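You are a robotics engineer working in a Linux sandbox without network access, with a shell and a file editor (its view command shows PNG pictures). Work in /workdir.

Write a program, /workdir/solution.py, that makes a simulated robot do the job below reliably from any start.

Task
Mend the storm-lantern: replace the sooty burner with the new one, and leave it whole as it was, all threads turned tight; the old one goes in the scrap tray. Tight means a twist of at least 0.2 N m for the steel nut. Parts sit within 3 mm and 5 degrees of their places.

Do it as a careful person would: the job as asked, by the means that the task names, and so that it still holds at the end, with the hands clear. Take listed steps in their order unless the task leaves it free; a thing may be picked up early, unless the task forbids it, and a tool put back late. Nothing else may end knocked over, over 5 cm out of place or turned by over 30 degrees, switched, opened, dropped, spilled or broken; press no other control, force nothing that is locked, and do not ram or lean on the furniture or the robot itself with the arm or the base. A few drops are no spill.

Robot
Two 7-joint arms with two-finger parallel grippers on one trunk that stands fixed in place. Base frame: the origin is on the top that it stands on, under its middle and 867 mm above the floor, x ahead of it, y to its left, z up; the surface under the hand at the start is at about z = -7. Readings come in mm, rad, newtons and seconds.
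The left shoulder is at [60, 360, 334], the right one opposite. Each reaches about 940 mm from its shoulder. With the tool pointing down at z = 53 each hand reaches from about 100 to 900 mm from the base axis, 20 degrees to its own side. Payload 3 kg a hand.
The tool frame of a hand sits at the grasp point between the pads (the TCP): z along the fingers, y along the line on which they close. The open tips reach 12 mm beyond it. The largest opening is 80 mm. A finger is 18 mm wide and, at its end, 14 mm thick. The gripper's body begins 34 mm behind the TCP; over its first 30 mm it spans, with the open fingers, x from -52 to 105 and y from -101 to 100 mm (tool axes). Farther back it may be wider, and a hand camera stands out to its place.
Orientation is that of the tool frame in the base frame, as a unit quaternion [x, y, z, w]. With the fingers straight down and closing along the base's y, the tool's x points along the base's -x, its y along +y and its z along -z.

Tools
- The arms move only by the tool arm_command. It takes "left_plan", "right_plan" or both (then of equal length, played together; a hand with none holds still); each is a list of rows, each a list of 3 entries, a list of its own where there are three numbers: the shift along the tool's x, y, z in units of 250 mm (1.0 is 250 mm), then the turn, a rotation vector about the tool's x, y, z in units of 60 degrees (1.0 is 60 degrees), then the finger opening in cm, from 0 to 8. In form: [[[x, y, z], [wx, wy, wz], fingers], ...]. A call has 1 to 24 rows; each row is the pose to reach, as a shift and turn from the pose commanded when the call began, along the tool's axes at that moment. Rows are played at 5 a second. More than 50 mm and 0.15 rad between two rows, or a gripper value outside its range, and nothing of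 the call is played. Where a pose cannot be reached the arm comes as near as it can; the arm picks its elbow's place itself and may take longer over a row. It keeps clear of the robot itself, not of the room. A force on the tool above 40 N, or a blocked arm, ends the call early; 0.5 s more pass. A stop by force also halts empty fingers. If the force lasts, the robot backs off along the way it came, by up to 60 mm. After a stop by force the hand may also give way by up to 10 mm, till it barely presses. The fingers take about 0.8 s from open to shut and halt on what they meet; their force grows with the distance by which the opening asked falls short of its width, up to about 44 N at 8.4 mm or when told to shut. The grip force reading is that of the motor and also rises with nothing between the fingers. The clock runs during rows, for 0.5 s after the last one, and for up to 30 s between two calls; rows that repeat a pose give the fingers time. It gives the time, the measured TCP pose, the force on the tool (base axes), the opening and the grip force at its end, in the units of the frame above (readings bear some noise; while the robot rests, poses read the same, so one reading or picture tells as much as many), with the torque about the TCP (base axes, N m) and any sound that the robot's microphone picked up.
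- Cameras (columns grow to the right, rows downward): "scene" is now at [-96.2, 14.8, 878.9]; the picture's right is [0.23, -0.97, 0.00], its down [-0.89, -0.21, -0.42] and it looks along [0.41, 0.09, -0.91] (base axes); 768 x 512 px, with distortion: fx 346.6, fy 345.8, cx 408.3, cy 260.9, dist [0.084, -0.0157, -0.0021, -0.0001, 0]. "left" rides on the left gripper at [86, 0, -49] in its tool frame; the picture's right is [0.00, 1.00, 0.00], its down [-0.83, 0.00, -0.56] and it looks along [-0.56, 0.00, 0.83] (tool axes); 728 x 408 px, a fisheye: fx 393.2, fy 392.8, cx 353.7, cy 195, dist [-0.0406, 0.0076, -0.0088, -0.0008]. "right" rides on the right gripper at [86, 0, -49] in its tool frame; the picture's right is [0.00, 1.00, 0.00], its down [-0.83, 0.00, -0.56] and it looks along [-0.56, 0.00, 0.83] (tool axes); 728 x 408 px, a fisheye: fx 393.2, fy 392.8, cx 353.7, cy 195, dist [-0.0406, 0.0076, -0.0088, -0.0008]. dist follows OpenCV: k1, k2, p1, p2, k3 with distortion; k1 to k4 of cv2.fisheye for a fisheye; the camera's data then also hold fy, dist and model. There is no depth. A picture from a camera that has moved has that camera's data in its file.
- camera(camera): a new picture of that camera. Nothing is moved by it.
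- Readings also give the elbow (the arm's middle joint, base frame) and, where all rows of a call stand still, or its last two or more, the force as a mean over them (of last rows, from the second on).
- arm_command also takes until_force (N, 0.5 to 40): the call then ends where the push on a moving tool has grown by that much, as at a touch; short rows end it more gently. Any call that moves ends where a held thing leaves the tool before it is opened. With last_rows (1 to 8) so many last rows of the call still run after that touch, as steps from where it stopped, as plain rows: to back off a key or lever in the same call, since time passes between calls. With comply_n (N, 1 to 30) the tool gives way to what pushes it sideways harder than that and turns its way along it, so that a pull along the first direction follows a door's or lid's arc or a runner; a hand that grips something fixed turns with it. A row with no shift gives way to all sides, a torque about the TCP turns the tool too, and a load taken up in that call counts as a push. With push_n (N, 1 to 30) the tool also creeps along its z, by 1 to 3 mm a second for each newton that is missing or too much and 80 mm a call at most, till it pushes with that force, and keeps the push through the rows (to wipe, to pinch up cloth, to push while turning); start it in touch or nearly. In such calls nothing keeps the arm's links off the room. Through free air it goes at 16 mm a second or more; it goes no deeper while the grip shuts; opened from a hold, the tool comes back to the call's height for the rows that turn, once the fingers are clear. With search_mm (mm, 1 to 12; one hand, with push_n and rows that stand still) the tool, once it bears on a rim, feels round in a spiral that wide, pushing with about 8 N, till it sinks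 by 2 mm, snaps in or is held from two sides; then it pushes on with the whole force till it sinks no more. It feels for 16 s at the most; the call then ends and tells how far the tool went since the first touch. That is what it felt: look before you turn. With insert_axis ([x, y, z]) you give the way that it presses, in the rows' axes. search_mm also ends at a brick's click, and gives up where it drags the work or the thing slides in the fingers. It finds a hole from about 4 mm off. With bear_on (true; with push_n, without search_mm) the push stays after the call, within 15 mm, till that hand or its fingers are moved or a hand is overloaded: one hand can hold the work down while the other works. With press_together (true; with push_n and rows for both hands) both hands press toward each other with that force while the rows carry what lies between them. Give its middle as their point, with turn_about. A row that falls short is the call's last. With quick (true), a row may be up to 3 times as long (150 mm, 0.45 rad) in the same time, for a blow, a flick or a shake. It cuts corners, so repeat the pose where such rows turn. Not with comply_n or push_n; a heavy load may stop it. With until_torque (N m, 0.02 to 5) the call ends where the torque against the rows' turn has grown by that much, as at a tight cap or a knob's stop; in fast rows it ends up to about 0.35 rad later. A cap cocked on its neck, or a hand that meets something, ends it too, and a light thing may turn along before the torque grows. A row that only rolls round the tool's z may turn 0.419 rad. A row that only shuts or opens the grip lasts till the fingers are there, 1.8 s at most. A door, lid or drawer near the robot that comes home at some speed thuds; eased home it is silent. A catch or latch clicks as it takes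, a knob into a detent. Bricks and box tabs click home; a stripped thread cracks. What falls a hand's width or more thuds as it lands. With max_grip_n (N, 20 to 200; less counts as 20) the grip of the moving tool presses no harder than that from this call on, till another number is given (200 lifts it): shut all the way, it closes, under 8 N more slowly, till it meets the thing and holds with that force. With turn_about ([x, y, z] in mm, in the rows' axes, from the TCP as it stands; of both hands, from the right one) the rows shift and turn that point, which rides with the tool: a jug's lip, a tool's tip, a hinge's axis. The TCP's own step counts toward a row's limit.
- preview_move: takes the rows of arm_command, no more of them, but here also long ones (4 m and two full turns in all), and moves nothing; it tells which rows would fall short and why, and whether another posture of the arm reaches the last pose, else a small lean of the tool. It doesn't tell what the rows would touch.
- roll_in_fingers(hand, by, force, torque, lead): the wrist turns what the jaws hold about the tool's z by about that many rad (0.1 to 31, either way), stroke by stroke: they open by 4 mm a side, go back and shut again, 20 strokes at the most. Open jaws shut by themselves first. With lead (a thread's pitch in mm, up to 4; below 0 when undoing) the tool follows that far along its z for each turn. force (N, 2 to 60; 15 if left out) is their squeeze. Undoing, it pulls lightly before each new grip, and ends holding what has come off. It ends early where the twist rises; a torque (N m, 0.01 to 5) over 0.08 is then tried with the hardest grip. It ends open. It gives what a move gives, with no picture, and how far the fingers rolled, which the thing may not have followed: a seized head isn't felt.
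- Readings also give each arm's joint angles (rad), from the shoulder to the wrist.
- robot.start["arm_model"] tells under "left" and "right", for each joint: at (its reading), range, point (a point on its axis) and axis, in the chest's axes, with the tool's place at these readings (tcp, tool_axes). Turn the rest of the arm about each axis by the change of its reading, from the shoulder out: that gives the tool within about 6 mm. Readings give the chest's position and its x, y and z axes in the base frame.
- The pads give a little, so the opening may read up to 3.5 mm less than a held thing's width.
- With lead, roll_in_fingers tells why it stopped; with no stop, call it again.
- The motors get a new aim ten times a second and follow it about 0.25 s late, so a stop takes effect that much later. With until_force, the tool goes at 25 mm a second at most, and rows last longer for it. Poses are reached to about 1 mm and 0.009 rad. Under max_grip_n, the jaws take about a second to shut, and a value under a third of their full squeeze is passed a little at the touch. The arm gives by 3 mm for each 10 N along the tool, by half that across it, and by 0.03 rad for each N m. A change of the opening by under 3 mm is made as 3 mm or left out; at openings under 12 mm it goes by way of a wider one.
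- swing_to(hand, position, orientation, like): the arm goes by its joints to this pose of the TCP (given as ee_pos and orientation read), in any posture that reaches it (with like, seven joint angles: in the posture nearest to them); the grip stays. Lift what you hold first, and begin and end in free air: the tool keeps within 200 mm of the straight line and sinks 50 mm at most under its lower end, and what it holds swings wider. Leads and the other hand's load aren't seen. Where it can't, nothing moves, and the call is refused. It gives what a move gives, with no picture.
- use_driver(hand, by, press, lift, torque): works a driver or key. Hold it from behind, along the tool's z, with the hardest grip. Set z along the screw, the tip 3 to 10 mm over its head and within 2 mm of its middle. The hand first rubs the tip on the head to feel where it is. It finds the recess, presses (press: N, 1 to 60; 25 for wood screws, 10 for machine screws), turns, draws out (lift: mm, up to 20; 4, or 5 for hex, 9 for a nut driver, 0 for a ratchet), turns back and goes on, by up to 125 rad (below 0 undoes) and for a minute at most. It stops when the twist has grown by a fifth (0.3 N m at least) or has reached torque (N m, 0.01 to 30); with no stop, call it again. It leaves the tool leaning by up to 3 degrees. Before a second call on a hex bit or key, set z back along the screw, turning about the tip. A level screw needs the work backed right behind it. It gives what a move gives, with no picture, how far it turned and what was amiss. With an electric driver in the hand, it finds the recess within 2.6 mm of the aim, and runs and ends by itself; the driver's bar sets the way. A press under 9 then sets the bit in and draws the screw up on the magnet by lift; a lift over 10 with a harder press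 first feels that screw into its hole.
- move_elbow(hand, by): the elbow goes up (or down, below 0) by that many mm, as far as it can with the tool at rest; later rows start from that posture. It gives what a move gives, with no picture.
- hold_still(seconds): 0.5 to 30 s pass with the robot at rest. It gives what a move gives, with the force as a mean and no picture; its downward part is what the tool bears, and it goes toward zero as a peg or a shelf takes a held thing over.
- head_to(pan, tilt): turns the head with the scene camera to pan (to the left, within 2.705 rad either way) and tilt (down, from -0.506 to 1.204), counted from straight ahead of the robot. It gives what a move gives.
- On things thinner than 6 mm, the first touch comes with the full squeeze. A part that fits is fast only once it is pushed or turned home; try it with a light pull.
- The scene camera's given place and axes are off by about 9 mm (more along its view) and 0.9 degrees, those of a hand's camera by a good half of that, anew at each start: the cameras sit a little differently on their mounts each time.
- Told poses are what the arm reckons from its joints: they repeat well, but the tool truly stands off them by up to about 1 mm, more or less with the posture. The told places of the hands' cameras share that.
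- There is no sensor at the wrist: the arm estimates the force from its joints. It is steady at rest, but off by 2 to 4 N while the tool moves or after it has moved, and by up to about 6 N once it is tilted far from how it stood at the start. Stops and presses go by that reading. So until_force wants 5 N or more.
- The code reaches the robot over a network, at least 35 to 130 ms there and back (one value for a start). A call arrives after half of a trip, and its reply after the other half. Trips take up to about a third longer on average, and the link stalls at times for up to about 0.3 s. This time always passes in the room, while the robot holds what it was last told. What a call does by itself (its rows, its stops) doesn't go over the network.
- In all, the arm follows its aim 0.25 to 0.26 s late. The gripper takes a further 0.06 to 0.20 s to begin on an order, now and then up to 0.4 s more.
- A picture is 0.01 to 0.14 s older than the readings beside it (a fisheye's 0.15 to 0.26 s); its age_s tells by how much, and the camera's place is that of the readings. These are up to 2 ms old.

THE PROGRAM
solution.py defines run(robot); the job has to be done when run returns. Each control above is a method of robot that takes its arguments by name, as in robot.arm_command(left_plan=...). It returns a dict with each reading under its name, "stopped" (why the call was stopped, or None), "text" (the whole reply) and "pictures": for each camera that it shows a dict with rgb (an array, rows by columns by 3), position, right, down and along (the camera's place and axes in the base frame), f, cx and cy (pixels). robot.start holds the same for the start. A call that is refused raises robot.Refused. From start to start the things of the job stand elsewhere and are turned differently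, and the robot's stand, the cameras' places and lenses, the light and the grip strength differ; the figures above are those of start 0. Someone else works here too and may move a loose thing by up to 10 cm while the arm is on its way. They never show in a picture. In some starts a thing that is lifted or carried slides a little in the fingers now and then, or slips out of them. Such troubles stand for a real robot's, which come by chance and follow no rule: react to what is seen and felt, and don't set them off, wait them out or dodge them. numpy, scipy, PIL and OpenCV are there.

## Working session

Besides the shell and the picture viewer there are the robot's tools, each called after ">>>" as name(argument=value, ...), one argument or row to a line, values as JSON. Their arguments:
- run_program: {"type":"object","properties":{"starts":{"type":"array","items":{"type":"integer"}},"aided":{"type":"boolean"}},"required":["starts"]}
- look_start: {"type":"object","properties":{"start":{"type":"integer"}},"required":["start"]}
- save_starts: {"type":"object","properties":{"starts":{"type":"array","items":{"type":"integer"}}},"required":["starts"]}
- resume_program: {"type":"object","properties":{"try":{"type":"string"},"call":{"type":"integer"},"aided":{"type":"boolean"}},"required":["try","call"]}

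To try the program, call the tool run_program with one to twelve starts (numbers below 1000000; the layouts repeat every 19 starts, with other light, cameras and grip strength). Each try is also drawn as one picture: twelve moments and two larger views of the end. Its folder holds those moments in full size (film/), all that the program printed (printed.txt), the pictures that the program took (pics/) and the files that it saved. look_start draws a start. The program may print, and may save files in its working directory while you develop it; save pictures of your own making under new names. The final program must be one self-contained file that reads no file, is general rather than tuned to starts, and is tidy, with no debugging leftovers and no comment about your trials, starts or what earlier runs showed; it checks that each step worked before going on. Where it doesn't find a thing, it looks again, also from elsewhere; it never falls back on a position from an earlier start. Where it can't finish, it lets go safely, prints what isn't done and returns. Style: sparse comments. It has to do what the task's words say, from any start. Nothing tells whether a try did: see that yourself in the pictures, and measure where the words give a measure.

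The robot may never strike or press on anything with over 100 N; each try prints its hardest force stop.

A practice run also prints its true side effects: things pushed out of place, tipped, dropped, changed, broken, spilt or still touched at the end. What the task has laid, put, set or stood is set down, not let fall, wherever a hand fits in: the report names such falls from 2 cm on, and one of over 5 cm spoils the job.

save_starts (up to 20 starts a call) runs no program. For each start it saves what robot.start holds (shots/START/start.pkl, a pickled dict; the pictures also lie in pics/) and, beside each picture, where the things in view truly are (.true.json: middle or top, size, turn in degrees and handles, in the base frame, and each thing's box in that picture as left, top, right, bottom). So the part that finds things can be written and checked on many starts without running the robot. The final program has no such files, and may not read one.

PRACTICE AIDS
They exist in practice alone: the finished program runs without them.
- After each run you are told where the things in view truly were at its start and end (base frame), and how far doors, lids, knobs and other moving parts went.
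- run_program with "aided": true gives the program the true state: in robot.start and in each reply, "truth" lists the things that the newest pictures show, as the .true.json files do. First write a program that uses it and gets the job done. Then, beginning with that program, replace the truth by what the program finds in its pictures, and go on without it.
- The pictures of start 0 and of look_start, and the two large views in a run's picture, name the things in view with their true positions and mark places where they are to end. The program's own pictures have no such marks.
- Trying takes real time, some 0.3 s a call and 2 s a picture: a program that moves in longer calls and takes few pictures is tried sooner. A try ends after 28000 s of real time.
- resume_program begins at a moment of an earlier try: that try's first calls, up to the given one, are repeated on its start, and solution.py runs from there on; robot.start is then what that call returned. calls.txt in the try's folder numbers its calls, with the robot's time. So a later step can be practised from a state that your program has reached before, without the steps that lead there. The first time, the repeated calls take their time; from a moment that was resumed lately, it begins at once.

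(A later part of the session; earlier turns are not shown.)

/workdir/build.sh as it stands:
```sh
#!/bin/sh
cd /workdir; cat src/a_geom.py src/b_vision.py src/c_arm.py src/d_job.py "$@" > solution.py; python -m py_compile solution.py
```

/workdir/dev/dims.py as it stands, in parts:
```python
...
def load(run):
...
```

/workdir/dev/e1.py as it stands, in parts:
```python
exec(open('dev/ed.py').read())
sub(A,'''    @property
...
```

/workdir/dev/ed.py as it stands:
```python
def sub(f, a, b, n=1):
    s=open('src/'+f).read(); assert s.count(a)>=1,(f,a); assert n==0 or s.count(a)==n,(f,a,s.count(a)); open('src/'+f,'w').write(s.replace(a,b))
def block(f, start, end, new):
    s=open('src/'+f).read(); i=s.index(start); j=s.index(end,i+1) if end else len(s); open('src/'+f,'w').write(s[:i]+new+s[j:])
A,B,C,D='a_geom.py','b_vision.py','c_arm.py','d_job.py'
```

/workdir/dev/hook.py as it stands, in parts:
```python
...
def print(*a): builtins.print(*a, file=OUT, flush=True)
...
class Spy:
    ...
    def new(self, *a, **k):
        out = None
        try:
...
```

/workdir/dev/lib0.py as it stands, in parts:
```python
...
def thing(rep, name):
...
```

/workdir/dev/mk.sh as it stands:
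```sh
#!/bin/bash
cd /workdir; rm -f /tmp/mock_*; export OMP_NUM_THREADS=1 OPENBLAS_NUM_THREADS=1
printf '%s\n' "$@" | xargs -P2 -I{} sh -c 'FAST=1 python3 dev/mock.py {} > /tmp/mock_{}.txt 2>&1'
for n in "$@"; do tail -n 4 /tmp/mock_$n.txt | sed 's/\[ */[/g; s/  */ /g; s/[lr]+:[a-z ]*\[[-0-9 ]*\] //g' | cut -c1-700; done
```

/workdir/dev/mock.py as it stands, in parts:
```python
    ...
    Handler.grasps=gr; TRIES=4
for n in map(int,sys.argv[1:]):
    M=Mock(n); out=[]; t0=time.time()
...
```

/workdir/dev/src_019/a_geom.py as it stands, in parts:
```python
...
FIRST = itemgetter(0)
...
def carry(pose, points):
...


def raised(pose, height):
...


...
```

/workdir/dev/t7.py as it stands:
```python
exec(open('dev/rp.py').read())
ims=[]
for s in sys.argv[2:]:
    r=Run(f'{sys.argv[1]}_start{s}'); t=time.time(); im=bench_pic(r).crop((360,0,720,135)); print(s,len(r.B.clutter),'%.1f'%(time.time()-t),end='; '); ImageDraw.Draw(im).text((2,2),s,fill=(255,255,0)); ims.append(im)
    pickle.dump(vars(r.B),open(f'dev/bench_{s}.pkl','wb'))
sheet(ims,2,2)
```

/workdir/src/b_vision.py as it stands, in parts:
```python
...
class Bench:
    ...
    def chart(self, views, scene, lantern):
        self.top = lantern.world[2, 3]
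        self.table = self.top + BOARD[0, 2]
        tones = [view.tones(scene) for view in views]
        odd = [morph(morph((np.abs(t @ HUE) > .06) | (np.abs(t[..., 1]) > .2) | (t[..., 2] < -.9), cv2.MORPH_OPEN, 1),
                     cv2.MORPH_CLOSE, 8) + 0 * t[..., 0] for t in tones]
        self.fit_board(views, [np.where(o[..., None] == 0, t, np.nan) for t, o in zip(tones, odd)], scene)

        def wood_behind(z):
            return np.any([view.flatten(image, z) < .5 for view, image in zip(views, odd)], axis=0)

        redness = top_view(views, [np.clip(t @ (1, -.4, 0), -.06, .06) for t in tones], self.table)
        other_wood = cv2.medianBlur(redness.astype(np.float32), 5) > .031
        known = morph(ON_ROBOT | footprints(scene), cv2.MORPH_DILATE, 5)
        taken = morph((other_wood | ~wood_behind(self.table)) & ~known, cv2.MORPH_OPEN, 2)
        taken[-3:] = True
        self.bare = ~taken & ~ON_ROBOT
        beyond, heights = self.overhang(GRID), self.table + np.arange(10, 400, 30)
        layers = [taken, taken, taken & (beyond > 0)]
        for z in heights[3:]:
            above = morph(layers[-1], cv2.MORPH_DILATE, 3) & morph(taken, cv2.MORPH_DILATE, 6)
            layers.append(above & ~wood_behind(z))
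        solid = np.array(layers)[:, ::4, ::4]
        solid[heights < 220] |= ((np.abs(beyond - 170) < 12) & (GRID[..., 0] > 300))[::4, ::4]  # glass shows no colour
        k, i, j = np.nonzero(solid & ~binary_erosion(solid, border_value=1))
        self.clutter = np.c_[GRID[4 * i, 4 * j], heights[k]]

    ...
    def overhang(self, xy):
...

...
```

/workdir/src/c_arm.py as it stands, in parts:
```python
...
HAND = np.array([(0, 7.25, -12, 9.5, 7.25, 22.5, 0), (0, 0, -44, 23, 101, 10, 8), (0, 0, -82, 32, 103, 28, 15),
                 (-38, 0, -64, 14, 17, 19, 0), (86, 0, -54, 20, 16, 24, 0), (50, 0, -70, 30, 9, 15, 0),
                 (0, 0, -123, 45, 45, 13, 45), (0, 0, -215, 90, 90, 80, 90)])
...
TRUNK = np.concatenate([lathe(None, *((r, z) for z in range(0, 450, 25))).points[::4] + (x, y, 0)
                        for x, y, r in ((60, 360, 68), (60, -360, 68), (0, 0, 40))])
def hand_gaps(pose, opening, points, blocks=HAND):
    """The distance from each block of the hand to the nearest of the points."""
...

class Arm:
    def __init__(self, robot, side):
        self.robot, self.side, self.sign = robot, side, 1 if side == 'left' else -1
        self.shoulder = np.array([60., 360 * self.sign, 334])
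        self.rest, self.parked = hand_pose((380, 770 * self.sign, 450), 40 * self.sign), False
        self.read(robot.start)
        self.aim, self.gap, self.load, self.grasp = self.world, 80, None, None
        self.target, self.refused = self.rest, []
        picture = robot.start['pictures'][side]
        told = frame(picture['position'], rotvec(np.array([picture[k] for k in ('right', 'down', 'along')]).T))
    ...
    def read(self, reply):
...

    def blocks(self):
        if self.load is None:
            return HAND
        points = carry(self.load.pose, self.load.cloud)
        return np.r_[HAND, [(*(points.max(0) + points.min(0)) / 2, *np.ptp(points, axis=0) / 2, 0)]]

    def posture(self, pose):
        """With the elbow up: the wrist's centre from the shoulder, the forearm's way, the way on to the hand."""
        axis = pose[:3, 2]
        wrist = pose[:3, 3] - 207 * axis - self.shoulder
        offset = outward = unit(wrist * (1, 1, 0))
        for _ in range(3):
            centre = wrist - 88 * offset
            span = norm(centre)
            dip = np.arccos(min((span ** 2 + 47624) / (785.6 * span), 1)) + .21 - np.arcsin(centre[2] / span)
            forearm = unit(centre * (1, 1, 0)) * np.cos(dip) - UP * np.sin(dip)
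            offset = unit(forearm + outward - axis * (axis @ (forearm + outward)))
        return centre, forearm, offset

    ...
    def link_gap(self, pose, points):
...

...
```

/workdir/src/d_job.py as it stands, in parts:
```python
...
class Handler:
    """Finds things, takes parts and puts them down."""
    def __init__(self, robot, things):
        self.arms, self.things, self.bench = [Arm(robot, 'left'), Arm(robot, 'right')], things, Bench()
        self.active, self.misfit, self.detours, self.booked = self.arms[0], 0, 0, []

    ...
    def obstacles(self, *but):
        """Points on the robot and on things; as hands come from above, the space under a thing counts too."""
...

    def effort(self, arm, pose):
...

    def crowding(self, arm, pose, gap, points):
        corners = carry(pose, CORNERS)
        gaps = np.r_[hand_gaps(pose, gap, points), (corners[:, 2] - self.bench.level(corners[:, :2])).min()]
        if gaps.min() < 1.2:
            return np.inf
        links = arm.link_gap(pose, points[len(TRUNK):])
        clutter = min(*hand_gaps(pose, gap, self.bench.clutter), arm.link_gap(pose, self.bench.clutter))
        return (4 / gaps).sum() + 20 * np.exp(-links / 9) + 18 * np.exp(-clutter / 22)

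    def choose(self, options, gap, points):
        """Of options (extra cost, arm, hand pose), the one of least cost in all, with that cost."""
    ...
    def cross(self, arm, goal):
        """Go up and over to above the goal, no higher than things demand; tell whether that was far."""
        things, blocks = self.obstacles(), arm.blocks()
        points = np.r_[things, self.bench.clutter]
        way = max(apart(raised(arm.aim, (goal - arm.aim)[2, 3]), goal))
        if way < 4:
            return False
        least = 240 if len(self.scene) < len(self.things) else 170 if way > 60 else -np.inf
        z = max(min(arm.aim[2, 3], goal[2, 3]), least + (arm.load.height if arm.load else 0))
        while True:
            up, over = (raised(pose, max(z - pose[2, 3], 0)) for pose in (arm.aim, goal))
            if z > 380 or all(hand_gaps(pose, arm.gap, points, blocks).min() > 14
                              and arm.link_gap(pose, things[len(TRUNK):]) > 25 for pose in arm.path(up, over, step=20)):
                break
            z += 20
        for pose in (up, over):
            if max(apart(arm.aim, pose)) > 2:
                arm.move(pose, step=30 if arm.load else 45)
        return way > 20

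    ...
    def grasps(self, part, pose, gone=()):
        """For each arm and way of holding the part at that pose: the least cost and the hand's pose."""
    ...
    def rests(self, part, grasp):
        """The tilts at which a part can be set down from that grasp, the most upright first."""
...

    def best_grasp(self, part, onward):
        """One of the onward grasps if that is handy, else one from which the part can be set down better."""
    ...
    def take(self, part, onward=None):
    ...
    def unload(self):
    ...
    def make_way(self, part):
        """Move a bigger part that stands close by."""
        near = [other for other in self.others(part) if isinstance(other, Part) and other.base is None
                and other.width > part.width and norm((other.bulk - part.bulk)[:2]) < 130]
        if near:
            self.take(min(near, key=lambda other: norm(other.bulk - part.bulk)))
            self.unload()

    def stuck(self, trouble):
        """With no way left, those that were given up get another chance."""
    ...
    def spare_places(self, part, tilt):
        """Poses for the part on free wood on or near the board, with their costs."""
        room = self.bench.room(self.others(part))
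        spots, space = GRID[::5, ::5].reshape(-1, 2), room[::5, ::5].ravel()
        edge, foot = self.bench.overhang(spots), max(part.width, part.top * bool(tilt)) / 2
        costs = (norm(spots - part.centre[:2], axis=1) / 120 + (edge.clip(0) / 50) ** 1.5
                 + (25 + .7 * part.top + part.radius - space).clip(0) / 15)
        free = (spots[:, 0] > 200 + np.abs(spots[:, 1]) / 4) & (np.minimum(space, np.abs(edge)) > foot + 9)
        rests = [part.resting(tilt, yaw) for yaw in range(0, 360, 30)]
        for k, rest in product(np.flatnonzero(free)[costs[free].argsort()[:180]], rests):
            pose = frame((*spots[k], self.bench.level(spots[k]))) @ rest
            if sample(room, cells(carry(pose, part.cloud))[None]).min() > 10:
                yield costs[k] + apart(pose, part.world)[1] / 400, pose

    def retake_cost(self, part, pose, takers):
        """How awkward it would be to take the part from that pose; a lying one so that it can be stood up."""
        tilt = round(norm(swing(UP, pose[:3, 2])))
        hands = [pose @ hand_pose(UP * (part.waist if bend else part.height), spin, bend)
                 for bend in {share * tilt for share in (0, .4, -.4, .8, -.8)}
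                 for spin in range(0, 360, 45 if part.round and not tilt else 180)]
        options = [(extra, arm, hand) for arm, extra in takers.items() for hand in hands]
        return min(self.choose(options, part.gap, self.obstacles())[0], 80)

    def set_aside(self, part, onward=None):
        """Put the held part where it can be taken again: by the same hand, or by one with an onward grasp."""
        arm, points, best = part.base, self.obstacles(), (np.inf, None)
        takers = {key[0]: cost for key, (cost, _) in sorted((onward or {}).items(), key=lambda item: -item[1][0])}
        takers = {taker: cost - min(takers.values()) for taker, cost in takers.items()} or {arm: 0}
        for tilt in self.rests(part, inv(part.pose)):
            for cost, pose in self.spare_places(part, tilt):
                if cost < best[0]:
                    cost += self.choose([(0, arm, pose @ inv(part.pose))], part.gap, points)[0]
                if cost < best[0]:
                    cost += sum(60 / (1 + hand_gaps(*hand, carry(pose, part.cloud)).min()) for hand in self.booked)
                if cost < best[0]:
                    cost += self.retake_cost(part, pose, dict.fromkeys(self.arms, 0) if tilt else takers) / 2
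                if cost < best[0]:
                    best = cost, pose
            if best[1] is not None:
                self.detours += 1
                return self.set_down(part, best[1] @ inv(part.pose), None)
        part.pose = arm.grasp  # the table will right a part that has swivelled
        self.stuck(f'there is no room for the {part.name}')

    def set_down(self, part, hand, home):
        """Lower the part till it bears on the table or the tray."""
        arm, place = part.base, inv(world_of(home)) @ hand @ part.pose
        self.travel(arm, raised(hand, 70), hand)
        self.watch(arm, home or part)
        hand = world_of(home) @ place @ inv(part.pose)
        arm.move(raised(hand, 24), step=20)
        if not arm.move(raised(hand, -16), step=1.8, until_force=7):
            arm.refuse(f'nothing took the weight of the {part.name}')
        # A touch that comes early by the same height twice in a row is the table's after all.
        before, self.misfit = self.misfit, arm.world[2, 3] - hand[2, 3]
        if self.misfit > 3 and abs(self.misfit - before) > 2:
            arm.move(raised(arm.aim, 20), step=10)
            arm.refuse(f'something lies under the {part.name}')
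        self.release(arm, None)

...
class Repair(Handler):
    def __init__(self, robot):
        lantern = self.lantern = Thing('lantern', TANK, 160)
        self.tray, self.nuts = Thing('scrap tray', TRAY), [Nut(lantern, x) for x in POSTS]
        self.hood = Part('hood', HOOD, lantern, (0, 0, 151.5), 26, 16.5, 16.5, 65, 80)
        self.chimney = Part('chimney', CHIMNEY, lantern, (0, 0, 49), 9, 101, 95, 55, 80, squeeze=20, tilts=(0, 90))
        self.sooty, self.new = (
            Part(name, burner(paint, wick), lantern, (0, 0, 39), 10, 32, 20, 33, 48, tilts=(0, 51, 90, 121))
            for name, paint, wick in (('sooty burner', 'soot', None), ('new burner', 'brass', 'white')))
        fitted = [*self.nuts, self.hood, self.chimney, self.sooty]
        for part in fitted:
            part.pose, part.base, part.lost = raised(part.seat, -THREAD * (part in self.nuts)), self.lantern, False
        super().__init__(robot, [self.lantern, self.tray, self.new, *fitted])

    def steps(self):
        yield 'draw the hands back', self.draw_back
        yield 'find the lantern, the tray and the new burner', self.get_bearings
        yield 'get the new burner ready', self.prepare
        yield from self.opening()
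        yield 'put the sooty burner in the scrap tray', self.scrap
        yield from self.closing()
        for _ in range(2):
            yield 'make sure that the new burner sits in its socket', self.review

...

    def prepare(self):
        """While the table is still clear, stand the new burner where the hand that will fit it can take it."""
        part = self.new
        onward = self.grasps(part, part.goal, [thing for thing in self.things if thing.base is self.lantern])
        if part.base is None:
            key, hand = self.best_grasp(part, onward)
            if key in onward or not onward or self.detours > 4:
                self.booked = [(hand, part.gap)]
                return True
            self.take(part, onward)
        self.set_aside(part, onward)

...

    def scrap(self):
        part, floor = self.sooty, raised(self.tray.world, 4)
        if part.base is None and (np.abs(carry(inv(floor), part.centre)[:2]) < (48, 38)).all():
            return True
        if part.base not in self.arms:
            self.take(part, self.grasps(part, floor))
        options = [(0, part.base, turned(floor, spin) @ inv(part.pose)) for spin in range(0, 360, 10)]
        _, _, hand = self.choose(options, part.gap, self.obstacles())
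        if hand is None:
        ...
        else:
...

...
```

```bash
cd /workdir && rm dev/bench_*.pkl; sed -i "s/bench_{s}.pkl/bench_{int(s)%19}.pkl/" dev/t7.py; python3 dev/t7.py 016 31 34 35 36 >/dev/null; python3 dev/t7.py 019 38 39 40 41 42 43 44 45 46 47 48 49 > /dev/null; dev/mk.sh 0 1 2 3 4 5 6 7 8 9 10 11 12 15 16 17 | sed 's/[lr]-:new [^ ]* [-0-9]*\] \(p[-0-9]* \)*[lr]-:chim.*//' | cut -c1-420
```

```text
0 cpu 45 robot 534 calls 263 pics 87 p10 r-:new [400 340] p10 r-:nut[340 20] r-:nut[340 380] r-:hood[380 -40] r-:chim[380 180] r-:soot[226 -105] 
1 cpu 42 robot 489 calls 247 pics 84 l-:nut[300 -280] l-:nut[300 -320] l-:hood[380 -220] l-:chim[380 -100] l-:soot[240 -207] 
2 cpu 36 robot 473 calls 241 pics 84 l-:nut[340 -0] l-:nut[340 120] l-:hood[380 -60] l-:chim[360 -240] l-:soot[276 -361] 
3 cpu 47 robot 550 calls 272 pics 87 p50 l-:new [220 -60] p50 l-:nut[380 -120] l-:nut[380 -160] r-:hood[300 -40] r-:chim[280 220] l-:soot[289 -154] 
4 cpu 42 robot 500 calls 257 pics 87 p50 l-:new [300 -60] p50 r-:nut[300 20] r-:nut[300 -20] r-:hood[380 40] r-:chim[360 280] r-:soot[214 3] 
5 cpu 51 robot 537 calls 268 pics 87 p20 r-:new [320 180] p20 r-:nut[380 260] r-:nut[300 380] r-:hood[440 -100] r-:chim[400 40] l-:soot[296 -145] 
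6 cpu 46 robot 509 calls 260 pics 87 p20 l-:new [360 160] p20 l-:nut[380 80] l-:nut[320 100] l-:hood[220 60] l-:chim[360 -180] l-:soot[363 -280] 
7 cpu 39 robot 460 calls 243 pics 84 l-:nut[260 -20] l-:nut[320 -20] l-:hood[320 80] l-:chim[340 -120] l-:soot[275 -343] 
8 cpu 49 robot 527 calls 265 pics 87 p50 l-:new [300 240] p50 l-:nut[420 -120] l-:nut[380 220] l-:hood[440 340] l-:chim[240 -80] l-:soot[331 -131] 
9 cpu 36 robot 458 calls 245 pics 84 l-:nut[340 -360] l-:nut[300 -380] l-:hood[300 40] l-:chim[360 -160] l-:soot[311 -290] 
10 cpu 44 robot 465 calls 245 pics 87 p10 l-:new [360 40] p10 l-:nut[360 -340] l-:nut[340 120] l-:hood[220 40] l-:chim[280 -240] l-:soot[282 -346] 
11 cpu 48 robot 549 calls 273 pics 90 p-21 t121 l-:new [360 339] p49 t51 p-1 t51 r-:new [380 220] p50 r-:nut[300 280] r-:nut[360 320] r-:hood[460 -60] r-:chim[260 200] r-:soot[309 -89] 
12 cpu 49 robot 541 calls 268 pics 87 p30 r-:new [240 120] p30 r-:nut[420 -300] r-:nut[260 200] l-:hood[340 -360] l-:chim[380 -120] l-:soot[289 -254] 
Trying again: no hand can get at the sooty burner
Trying again: no hand can get at the sooty burner
Stopped: it went wrong too often. Not done: put the sooty burner in the scrap tray; fit the new burner; fit the chimney; fit the hood; put a nut on and run it down; put a nut on and run it down; tighten a nut; tighten a nut; make sure that the new burner sits in its socket; make sure that the new burner sits in its socket
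15 cpu 115 robot 581 calls 284 pics 86 p11 t121 l-:new [259 -39] p-20 t90 p10 t90 l-:new [221 -39] p49 t51 p-11 t51 r-:new [220 -60] p40 r-:nut[360 -20] r-:nut[280 -20] r-:hood[380 -100] r-:chim[280 40] r-:chim[280 40] r-:chim[280 40] r-:chim[280 40] r-:chim[280 40] r-:chim[280 40] r-:chim[280 40] r-:chim[280 40] r-:chim[280 40] r-:chim[280 40] r-:chim[280 40] r-:chim[280 40] r-:chim[280 40] r-:chim[280 40] r-:chim[2
16 cpu 45 robot 528 calls 260 pics 86 l-:new [380 120] r-:nut[300 200] p30 l-:nut[380 700] p30 r-:hood[420 240] r-:chim[320 260] r-:soot[302 125] 
17 cpu 41 robot 546 calls 266 pics 87 p40 l-:new [320 320] p40 l-:nut[360 200] l-:nut[400 -180] l-:hood[420 160] l-:chim[320 -100] l-:soot[323 -217] 
```

```bash
cd /workdir && python3 - <<'EOF'
s=open('/workdir/dev/mock.py').read()
s=s.replace("for n in map(int,sys.argv[1:]):","""if os.environ.get('SPOT'):
    osa=Handler.set_aside
    def sa(j,part,onward=None):
        if part.name.startswith(os.environ['SPOT']):
            arm,points,best=part.base,j.obstacles(),{}
            for cost,pose in j.spare_places(part,0):
                h=pose@inv(part.pose); e=j.effort(arm,h)
                if e==np.inf: continue
                c=[cost,e,j.crowding(arm,h,part.gap,points),sum(60/(1+hand_gaps(*hand,carry(pose,part.cloud)).min()) for hand in j.booked)]
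                k=tuple(pose[:2,3].round())
                if sum(c)<best.get(k,[1e9])[0]: best[k]=[sum(c),*c,hand_gaps(h,part.gap,j.bench.clutter).min(),arm.link_gap(h,j.bench.clutter),arm.link_gap(h,points[len(TRUNK):]),j.bench.overhang(pose[:2,3])]
            for k,v in sorted(best.items(),key=lambda kv:kv[1][0])[:14]: print(np.array(k),np.array(v))
            raise SystemExit
        return osa(j,part,onward)
    Handler.set_aside=sa
for n in map(int,sys.argv[1:]):""")
open('/workdir/dev/mock.py','w').write(s)
EOF
FAST=1 SPOT=hood python3 dev/mock.py 11 | cut -c1-200; python3 dev/t7.py 019 49 46 43 38; python3 -c "
from PIL import Image
a=Image.open('v/a.png').copy(); a.save('v/b.png')"; python3 dev/t7.py 016 34 35; python3 -c "
from PIL import Image
a=Image.open('v/a.png'); b=Image.open('v/b.png'); W=Image.new('RGB',(1440,810)); W.paste(b,(0,0)); W.paste(a,(0,540)); W.save('v/a.png')"
```

```text
[460. -60.] [ 29.   7.   0.  22.   0.   0.   5.  19. 101.]
[480. -40.] [ 30.  10.   0.  20.   0.   0.  10.  28. 123.]
[480. -60.] [ 30.   9.   0.  21.   0.   0.  -2.  34. 121.]
[460. -80.] [30.  6.  0. 24.  0.  0. -4. 28. 99.]
[480. -20.] [ 31.  11.   0.  20.   0.   0.  -0.  24. 125.]
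[460. -40.] [ 33.   8.   0.  25.   0.   0.  15.  11. 103.]
[460.  40.] [ 35.   9.   0.  26.   1.   0.   0.  10. 112.]
[500. -40.] [ 36.  12.   0.  23.   0.   0.  -5.  46. 143.]
[440. -60.] [38.  6.  0. 31.  0.  0. -2.  6. 81.]
[460.  20.] [ 38.   9.   0.  28.   1.   0.   4.   7. 109.]
[460. -20.] [ 38.   9.   0.  29.   0.   0.  16.   6. 105.]
[480. -80.] [ 38.   8.   0.  30.   0.   0. -10.  42. 119.]
[500. -60.] [ 38.  11.   0.  27.   0.   0.  -8.  51. 141.]
[460.  60.] [ 39.   9.   0.  29.   1.   0.  -3.   9. 114.]
11 cpu 24 robot 257 calls 104 pics 34 l+:new [363 316] p-21 t121 l-:new [360 339] p49 t51 r+:new [360 339] p-1 t51 r-:new [380 220] p50 r+:nut[270   1] r-:nut[300 280] r+:nut[250 109] r-:nut[360 320] 
49 3566 1.3; 46 3460 1.2; 43 3305 1.2; 38 3538 1.2; 34 3463 1.2; 35 3516 1.2; 
```

View /workdir/v/a.png

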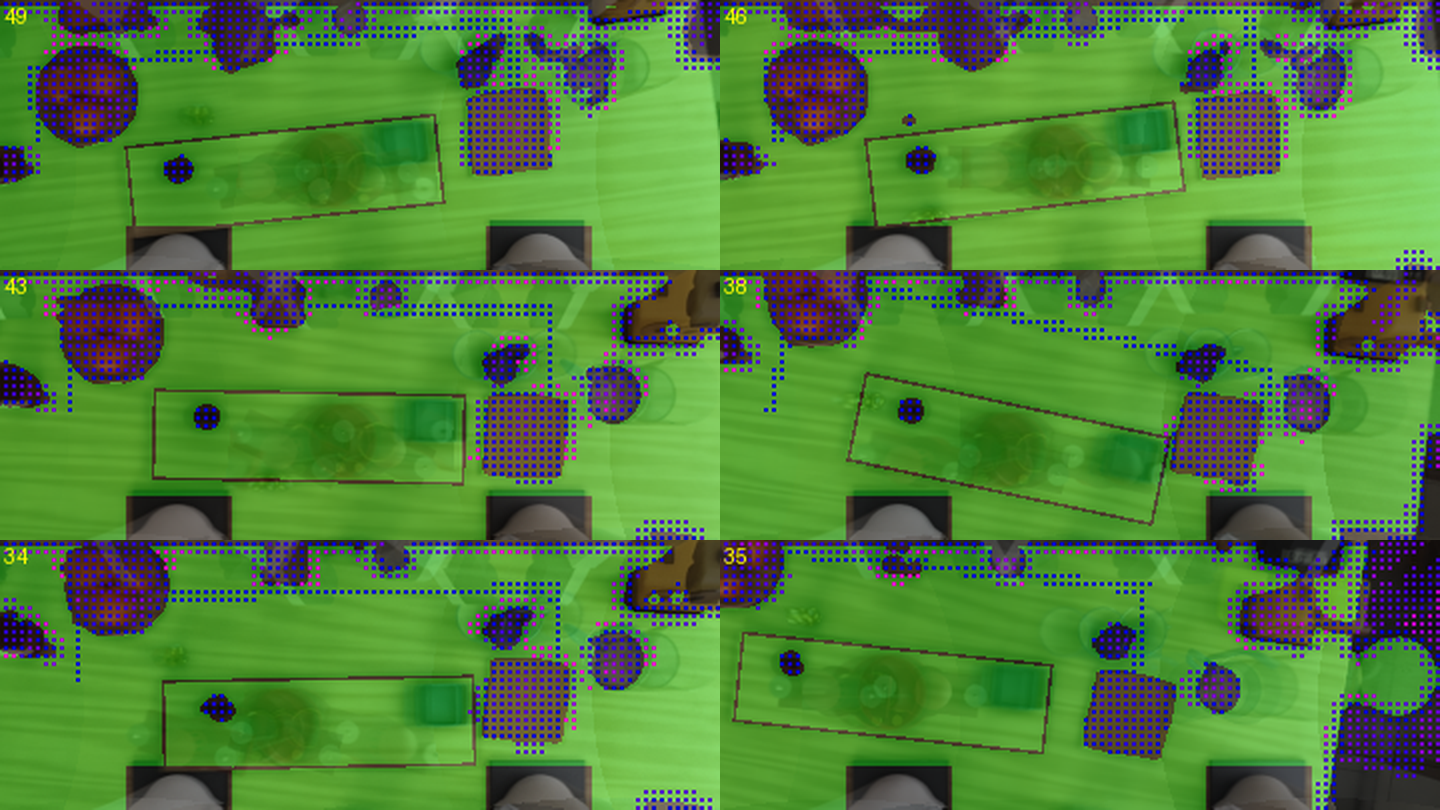

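```bash
cd /workdir && cat > /tmp/e.py <<'EOF'
exec(open('dev/ed.py').read())
sub(D, "self.detours, self.booked = self.arms[0], 0, 0, []", "self.detours, self.booked = self.arms[0], 0, 0, []")
block(D, "    def set_aside(self, part, onward=None):", "    def set_down(", '''    def book(self, part, pose, grasps):
        """Keep other parts away from the room that this one and its best grasp need at that pose."""
        for _, hand in sorted(grasps.values(), key=FIRST)[:1]:
            self.booked.append((part, hand, laden(carry(inv(hand) @ pose, part.cloud))))

    def best_place(self, part, arm, grasp, takers):
        """The cost and pose of the best place for a part that is held like that and is to be taken again."""
        points, best = self.obstacles(part), (np.inf, None)
        for tilt in self.rests(part, grasp):
            for cost, pose in self.spare_places(part, tilt):
                if cost < best[0]:
                    cost += self.choose([(0, arm, pose @ grasp)], part.gap, points)[0]
                if cost < best[0]:
                    cost += sum(60 / (1 + hand_gaps(hand, other.gap, carry(pose, part.cloud), blocks).min())
                                for other, hand, blocks in self.booked if other is not part)
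                if cost < best[0]:
                    cost += self.retake_cost(part, pose, dict.fromkeys(self.arms, 0) if tilt else takers) / 2
                if cost < best[0]:
                    best = cost, pose
            if best[1] is not None:
                break
        return best

    def set_aside(self, part, onward=None):
        """Put the held part where it can be taken again: by the same hand, or by one with an onward grasp."""
        arm = part.base
        takers = {key[0]: cost for key, (cost, _) in sorted((onward or {}).items(), key=lambda item: -item[1][0])}
        takers = {taker: cost - min(takers.values()) for taker, cost in takers.items()} or {arm: 0}
        _, pose = self.best_place(part, arm, inv(part.pose), takers)
        if pose is None:
            part.pose = arm.grasp  # the table will right a part that has swivelled
            self.stuck(f'there is no room for the {part.name}')
        self.detours += 1
        self.set_down(part, pose @ inv(part.pose), None)

''')
sub(D, "return min(self.choose(options, part.gap, self.obstacles())[0], 80)", "return min(self.choose(options, part.gap, self.obstacles(part))[0], 80)")
block(C, "    def blocks(self):", "    def posture(", "")
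sub(C, "class Arm:\n", '''def laden(points):
    """The hand's blocks and one more round the points of its load."""
    return np.r_[HAND, [(*(points.max(0) + points.min(0)) / 2, *np.ptp(points, axis=0) / 2, 0)]]


class Arm:
''')
sub(D, "things, blocks = self.obstacles(), arm.blocks()", "things, blocks = self.obstacles(), laden(carry(arm.load.pose, arm.load.cloud)) if arm.load else HAND")
block(D, "    def prepare(self):", "    def scrap(", '''    def allot(self):
        """Before anything is set aside, book the room that the hands and the hood will need."""
        fitted, hood = [thing for thing in self.things if thing.base is self.lantern], self.hood
        for part, pose in ((self.new, self.new.goal), (self.sooty, raised(self.tray.world, 4))):
            self.book(part, pose, self.grasps(part, pose, fitted))
        best = np.inf, hood.world
        for (arm, *_), (cost, hand) in sorted(self.grasps(hood, hood.world, fitted).items(), key=lambda item: item[1][0])[:6]:
            extra, pose = self.best_place(hood, arm, inv(hood.world) @ hand, {arm: 0})
            best = min(best, (2 * cost + extra, pose), key=FIRST)
        self.plans[hood] = self.grasps(hood, best[1], fitted)
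        self.book(hood, best[1], self.plans[hood])
        return True

    def prepare(self):
        """While the table is still clear, stand the new burner where the hand that will fit it can take it."""
        part = self.new
        onward = self.grasps(part, part.goal, [thing for thing in self.things if thing.base is self.lantern])
        if part.base is None:
            key, hand = self.best_grasp(part, onward)
            if key in onward or not onward or self.detours > 4:
                self.book(part, part.world, {key: (0, hand)})
                return True
            self.take(part, onward)
        self.set_aside(part, onward)

    def remove(self, part):
        if part.base is self.lantern:
            self.take(part, self.plans.get(part))
        self.unload()
        return True

''')
sub(D, "        yield 'get the new burner ready'", "        yield 'plan where to set things aside', self.allot\n        yield 'get the new burner ready'")
sub(D, "        super().__init__(robot, [self.lantern, self.tray, self.new, *fitted])\n", "        super().__init__(robot, [self.lantern, self.tray, self.new, *fitted])\n        self.plans = {}\n")
sub(D, '''        if near:
            self.take(min(near, key=lambda other: norm(other.bulk - part.bulk)))
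''', '''        if near:
            self.book(part, part.world, self.grasps(part, part.world, near))
            self.take(min(near, key=lambda other: norm(other.bulk - part.bulk)))
''')
sub(D, "+ 18 * np.exp(-clutter / 22)\n", "+ 18 * np.exp(-clutter / 22) + 15 * (clutter < 3)\n")
sub(D, "(spots[:, 0] > 200 + np.abs(spots[:, 1]) / 4)", "(spots[:, 0] > 170 + np.abs(spots[:, 1]).clip(0, 360) / 3)")
sub(B, "        taken[-3:] = True\n", "        taken[-3:] = taken[:, :4] = taken[:, -4:] = True\n")
EOF
python3 /tmp/e.py;  python3 dev/t7.py 016 31 34 35 36 >/dev/null; python3 dev/t7.py 019 38 39 40 41 42 43 44 45 46 47 48 49 > /dev/null; dev/mk.sh 0 3 5 8 9 11 12 15 16 17 | sed 's/[lr]-:new [^ ]* [-0-9]*\] \(p[-0-9]* \)*[lr]-:chim.*//' | cut -c1-420
```

```text
0 cpu 58 robot 515 calls 259 pics 87 p10 r-:new [400 340] p10 r-:nut[340 380] r-:nut[400 300] p10 r-:hood[360 20] p10 r-:chim[260 260] r-:soot[226 -105] 
3 cpu 59 robot 531 calls 267 pics 87 p30 l-:new [200 -60] p30 l-:nut[380 -140] l-:nut[400 320] p-10 r-:hood[400 -40] p-10 r-:chim[260 240] r-:soot[289 -154] 
5 cpu 65 robot 535 calls 269 pics 87 p20 r-:new [320 180] p20 r-:nut[300 380] r-:nut[260 260] l-:hood[400 280] l-:chim[220 -80] l-:soot[296 -145] 
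8 cpu 60 robot 566 calls 275 pics 87 p50 l-:new [280 240] p50 l-:nut[420 -120] l-:nut[320 200] r-:hood[380 260] r-:chim[220 140] l-:soot[331 -131] 
9 cpu 49 robot 463 calls 246 pics 84 l-:nut[340 -360] l-:nut[300 -380] p20 l-:hood[300 60] p20 l-:chim[360 -160] l-:soot[311 -290] 
11 cpu 63 robot 568 calls 276 pics 90 p-21 t121 l-:new [360 379] p49 t51 l-:nut[400 -120] l-:nut[420 -80] r-:hood[380 240] r-:chim[240 180] r-:soot[309 -89] p-11 t51 r-:new [380 320] p40 
12 cpu 63 robot 529 calls 265 pics 87 p30 r-:new [240 200] p30 r-:nut[220 140] r-:nut[420 -280] l-:hood[360 -360] l-:chim[340 20] l-:soot[289 -254] 
15 cpu 78 robot 648 calls 316 pics 96 p9 t121 r-:new [199 -61] p40 t90 p20 t90 l-:new [360 -121] p-19 t51 p31 t51 l-:new [180 -20] p-20 l-:nut[360 -80] r-:nut[360 -20] r-:hood[280 -20] r-:chim[360 360] r-:soot[360 20] p-10 l-:soot[270 -164] p-10 
16 cpu 55 robot 537 calls 262 pics 86 l-:new [380 100] r-:nut[240 200] p30 l-:nut[220 100] p30 p-10 r-:hood[420 240] p-10 r-:chim[260 260] r-:soot[302 125] 
17 cpu 58 robot 546 calls 263 pics 87 p40 l-:new [320 320] p40 l-:nut[400 -180] l-:nut[360 260] l-:hood[360 180] l-:chim[380 20] l-:soot[323 -217] 
```

```bash
cd /workdir && ./build.sh dev/hook.py
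```

```text
(no output)
```

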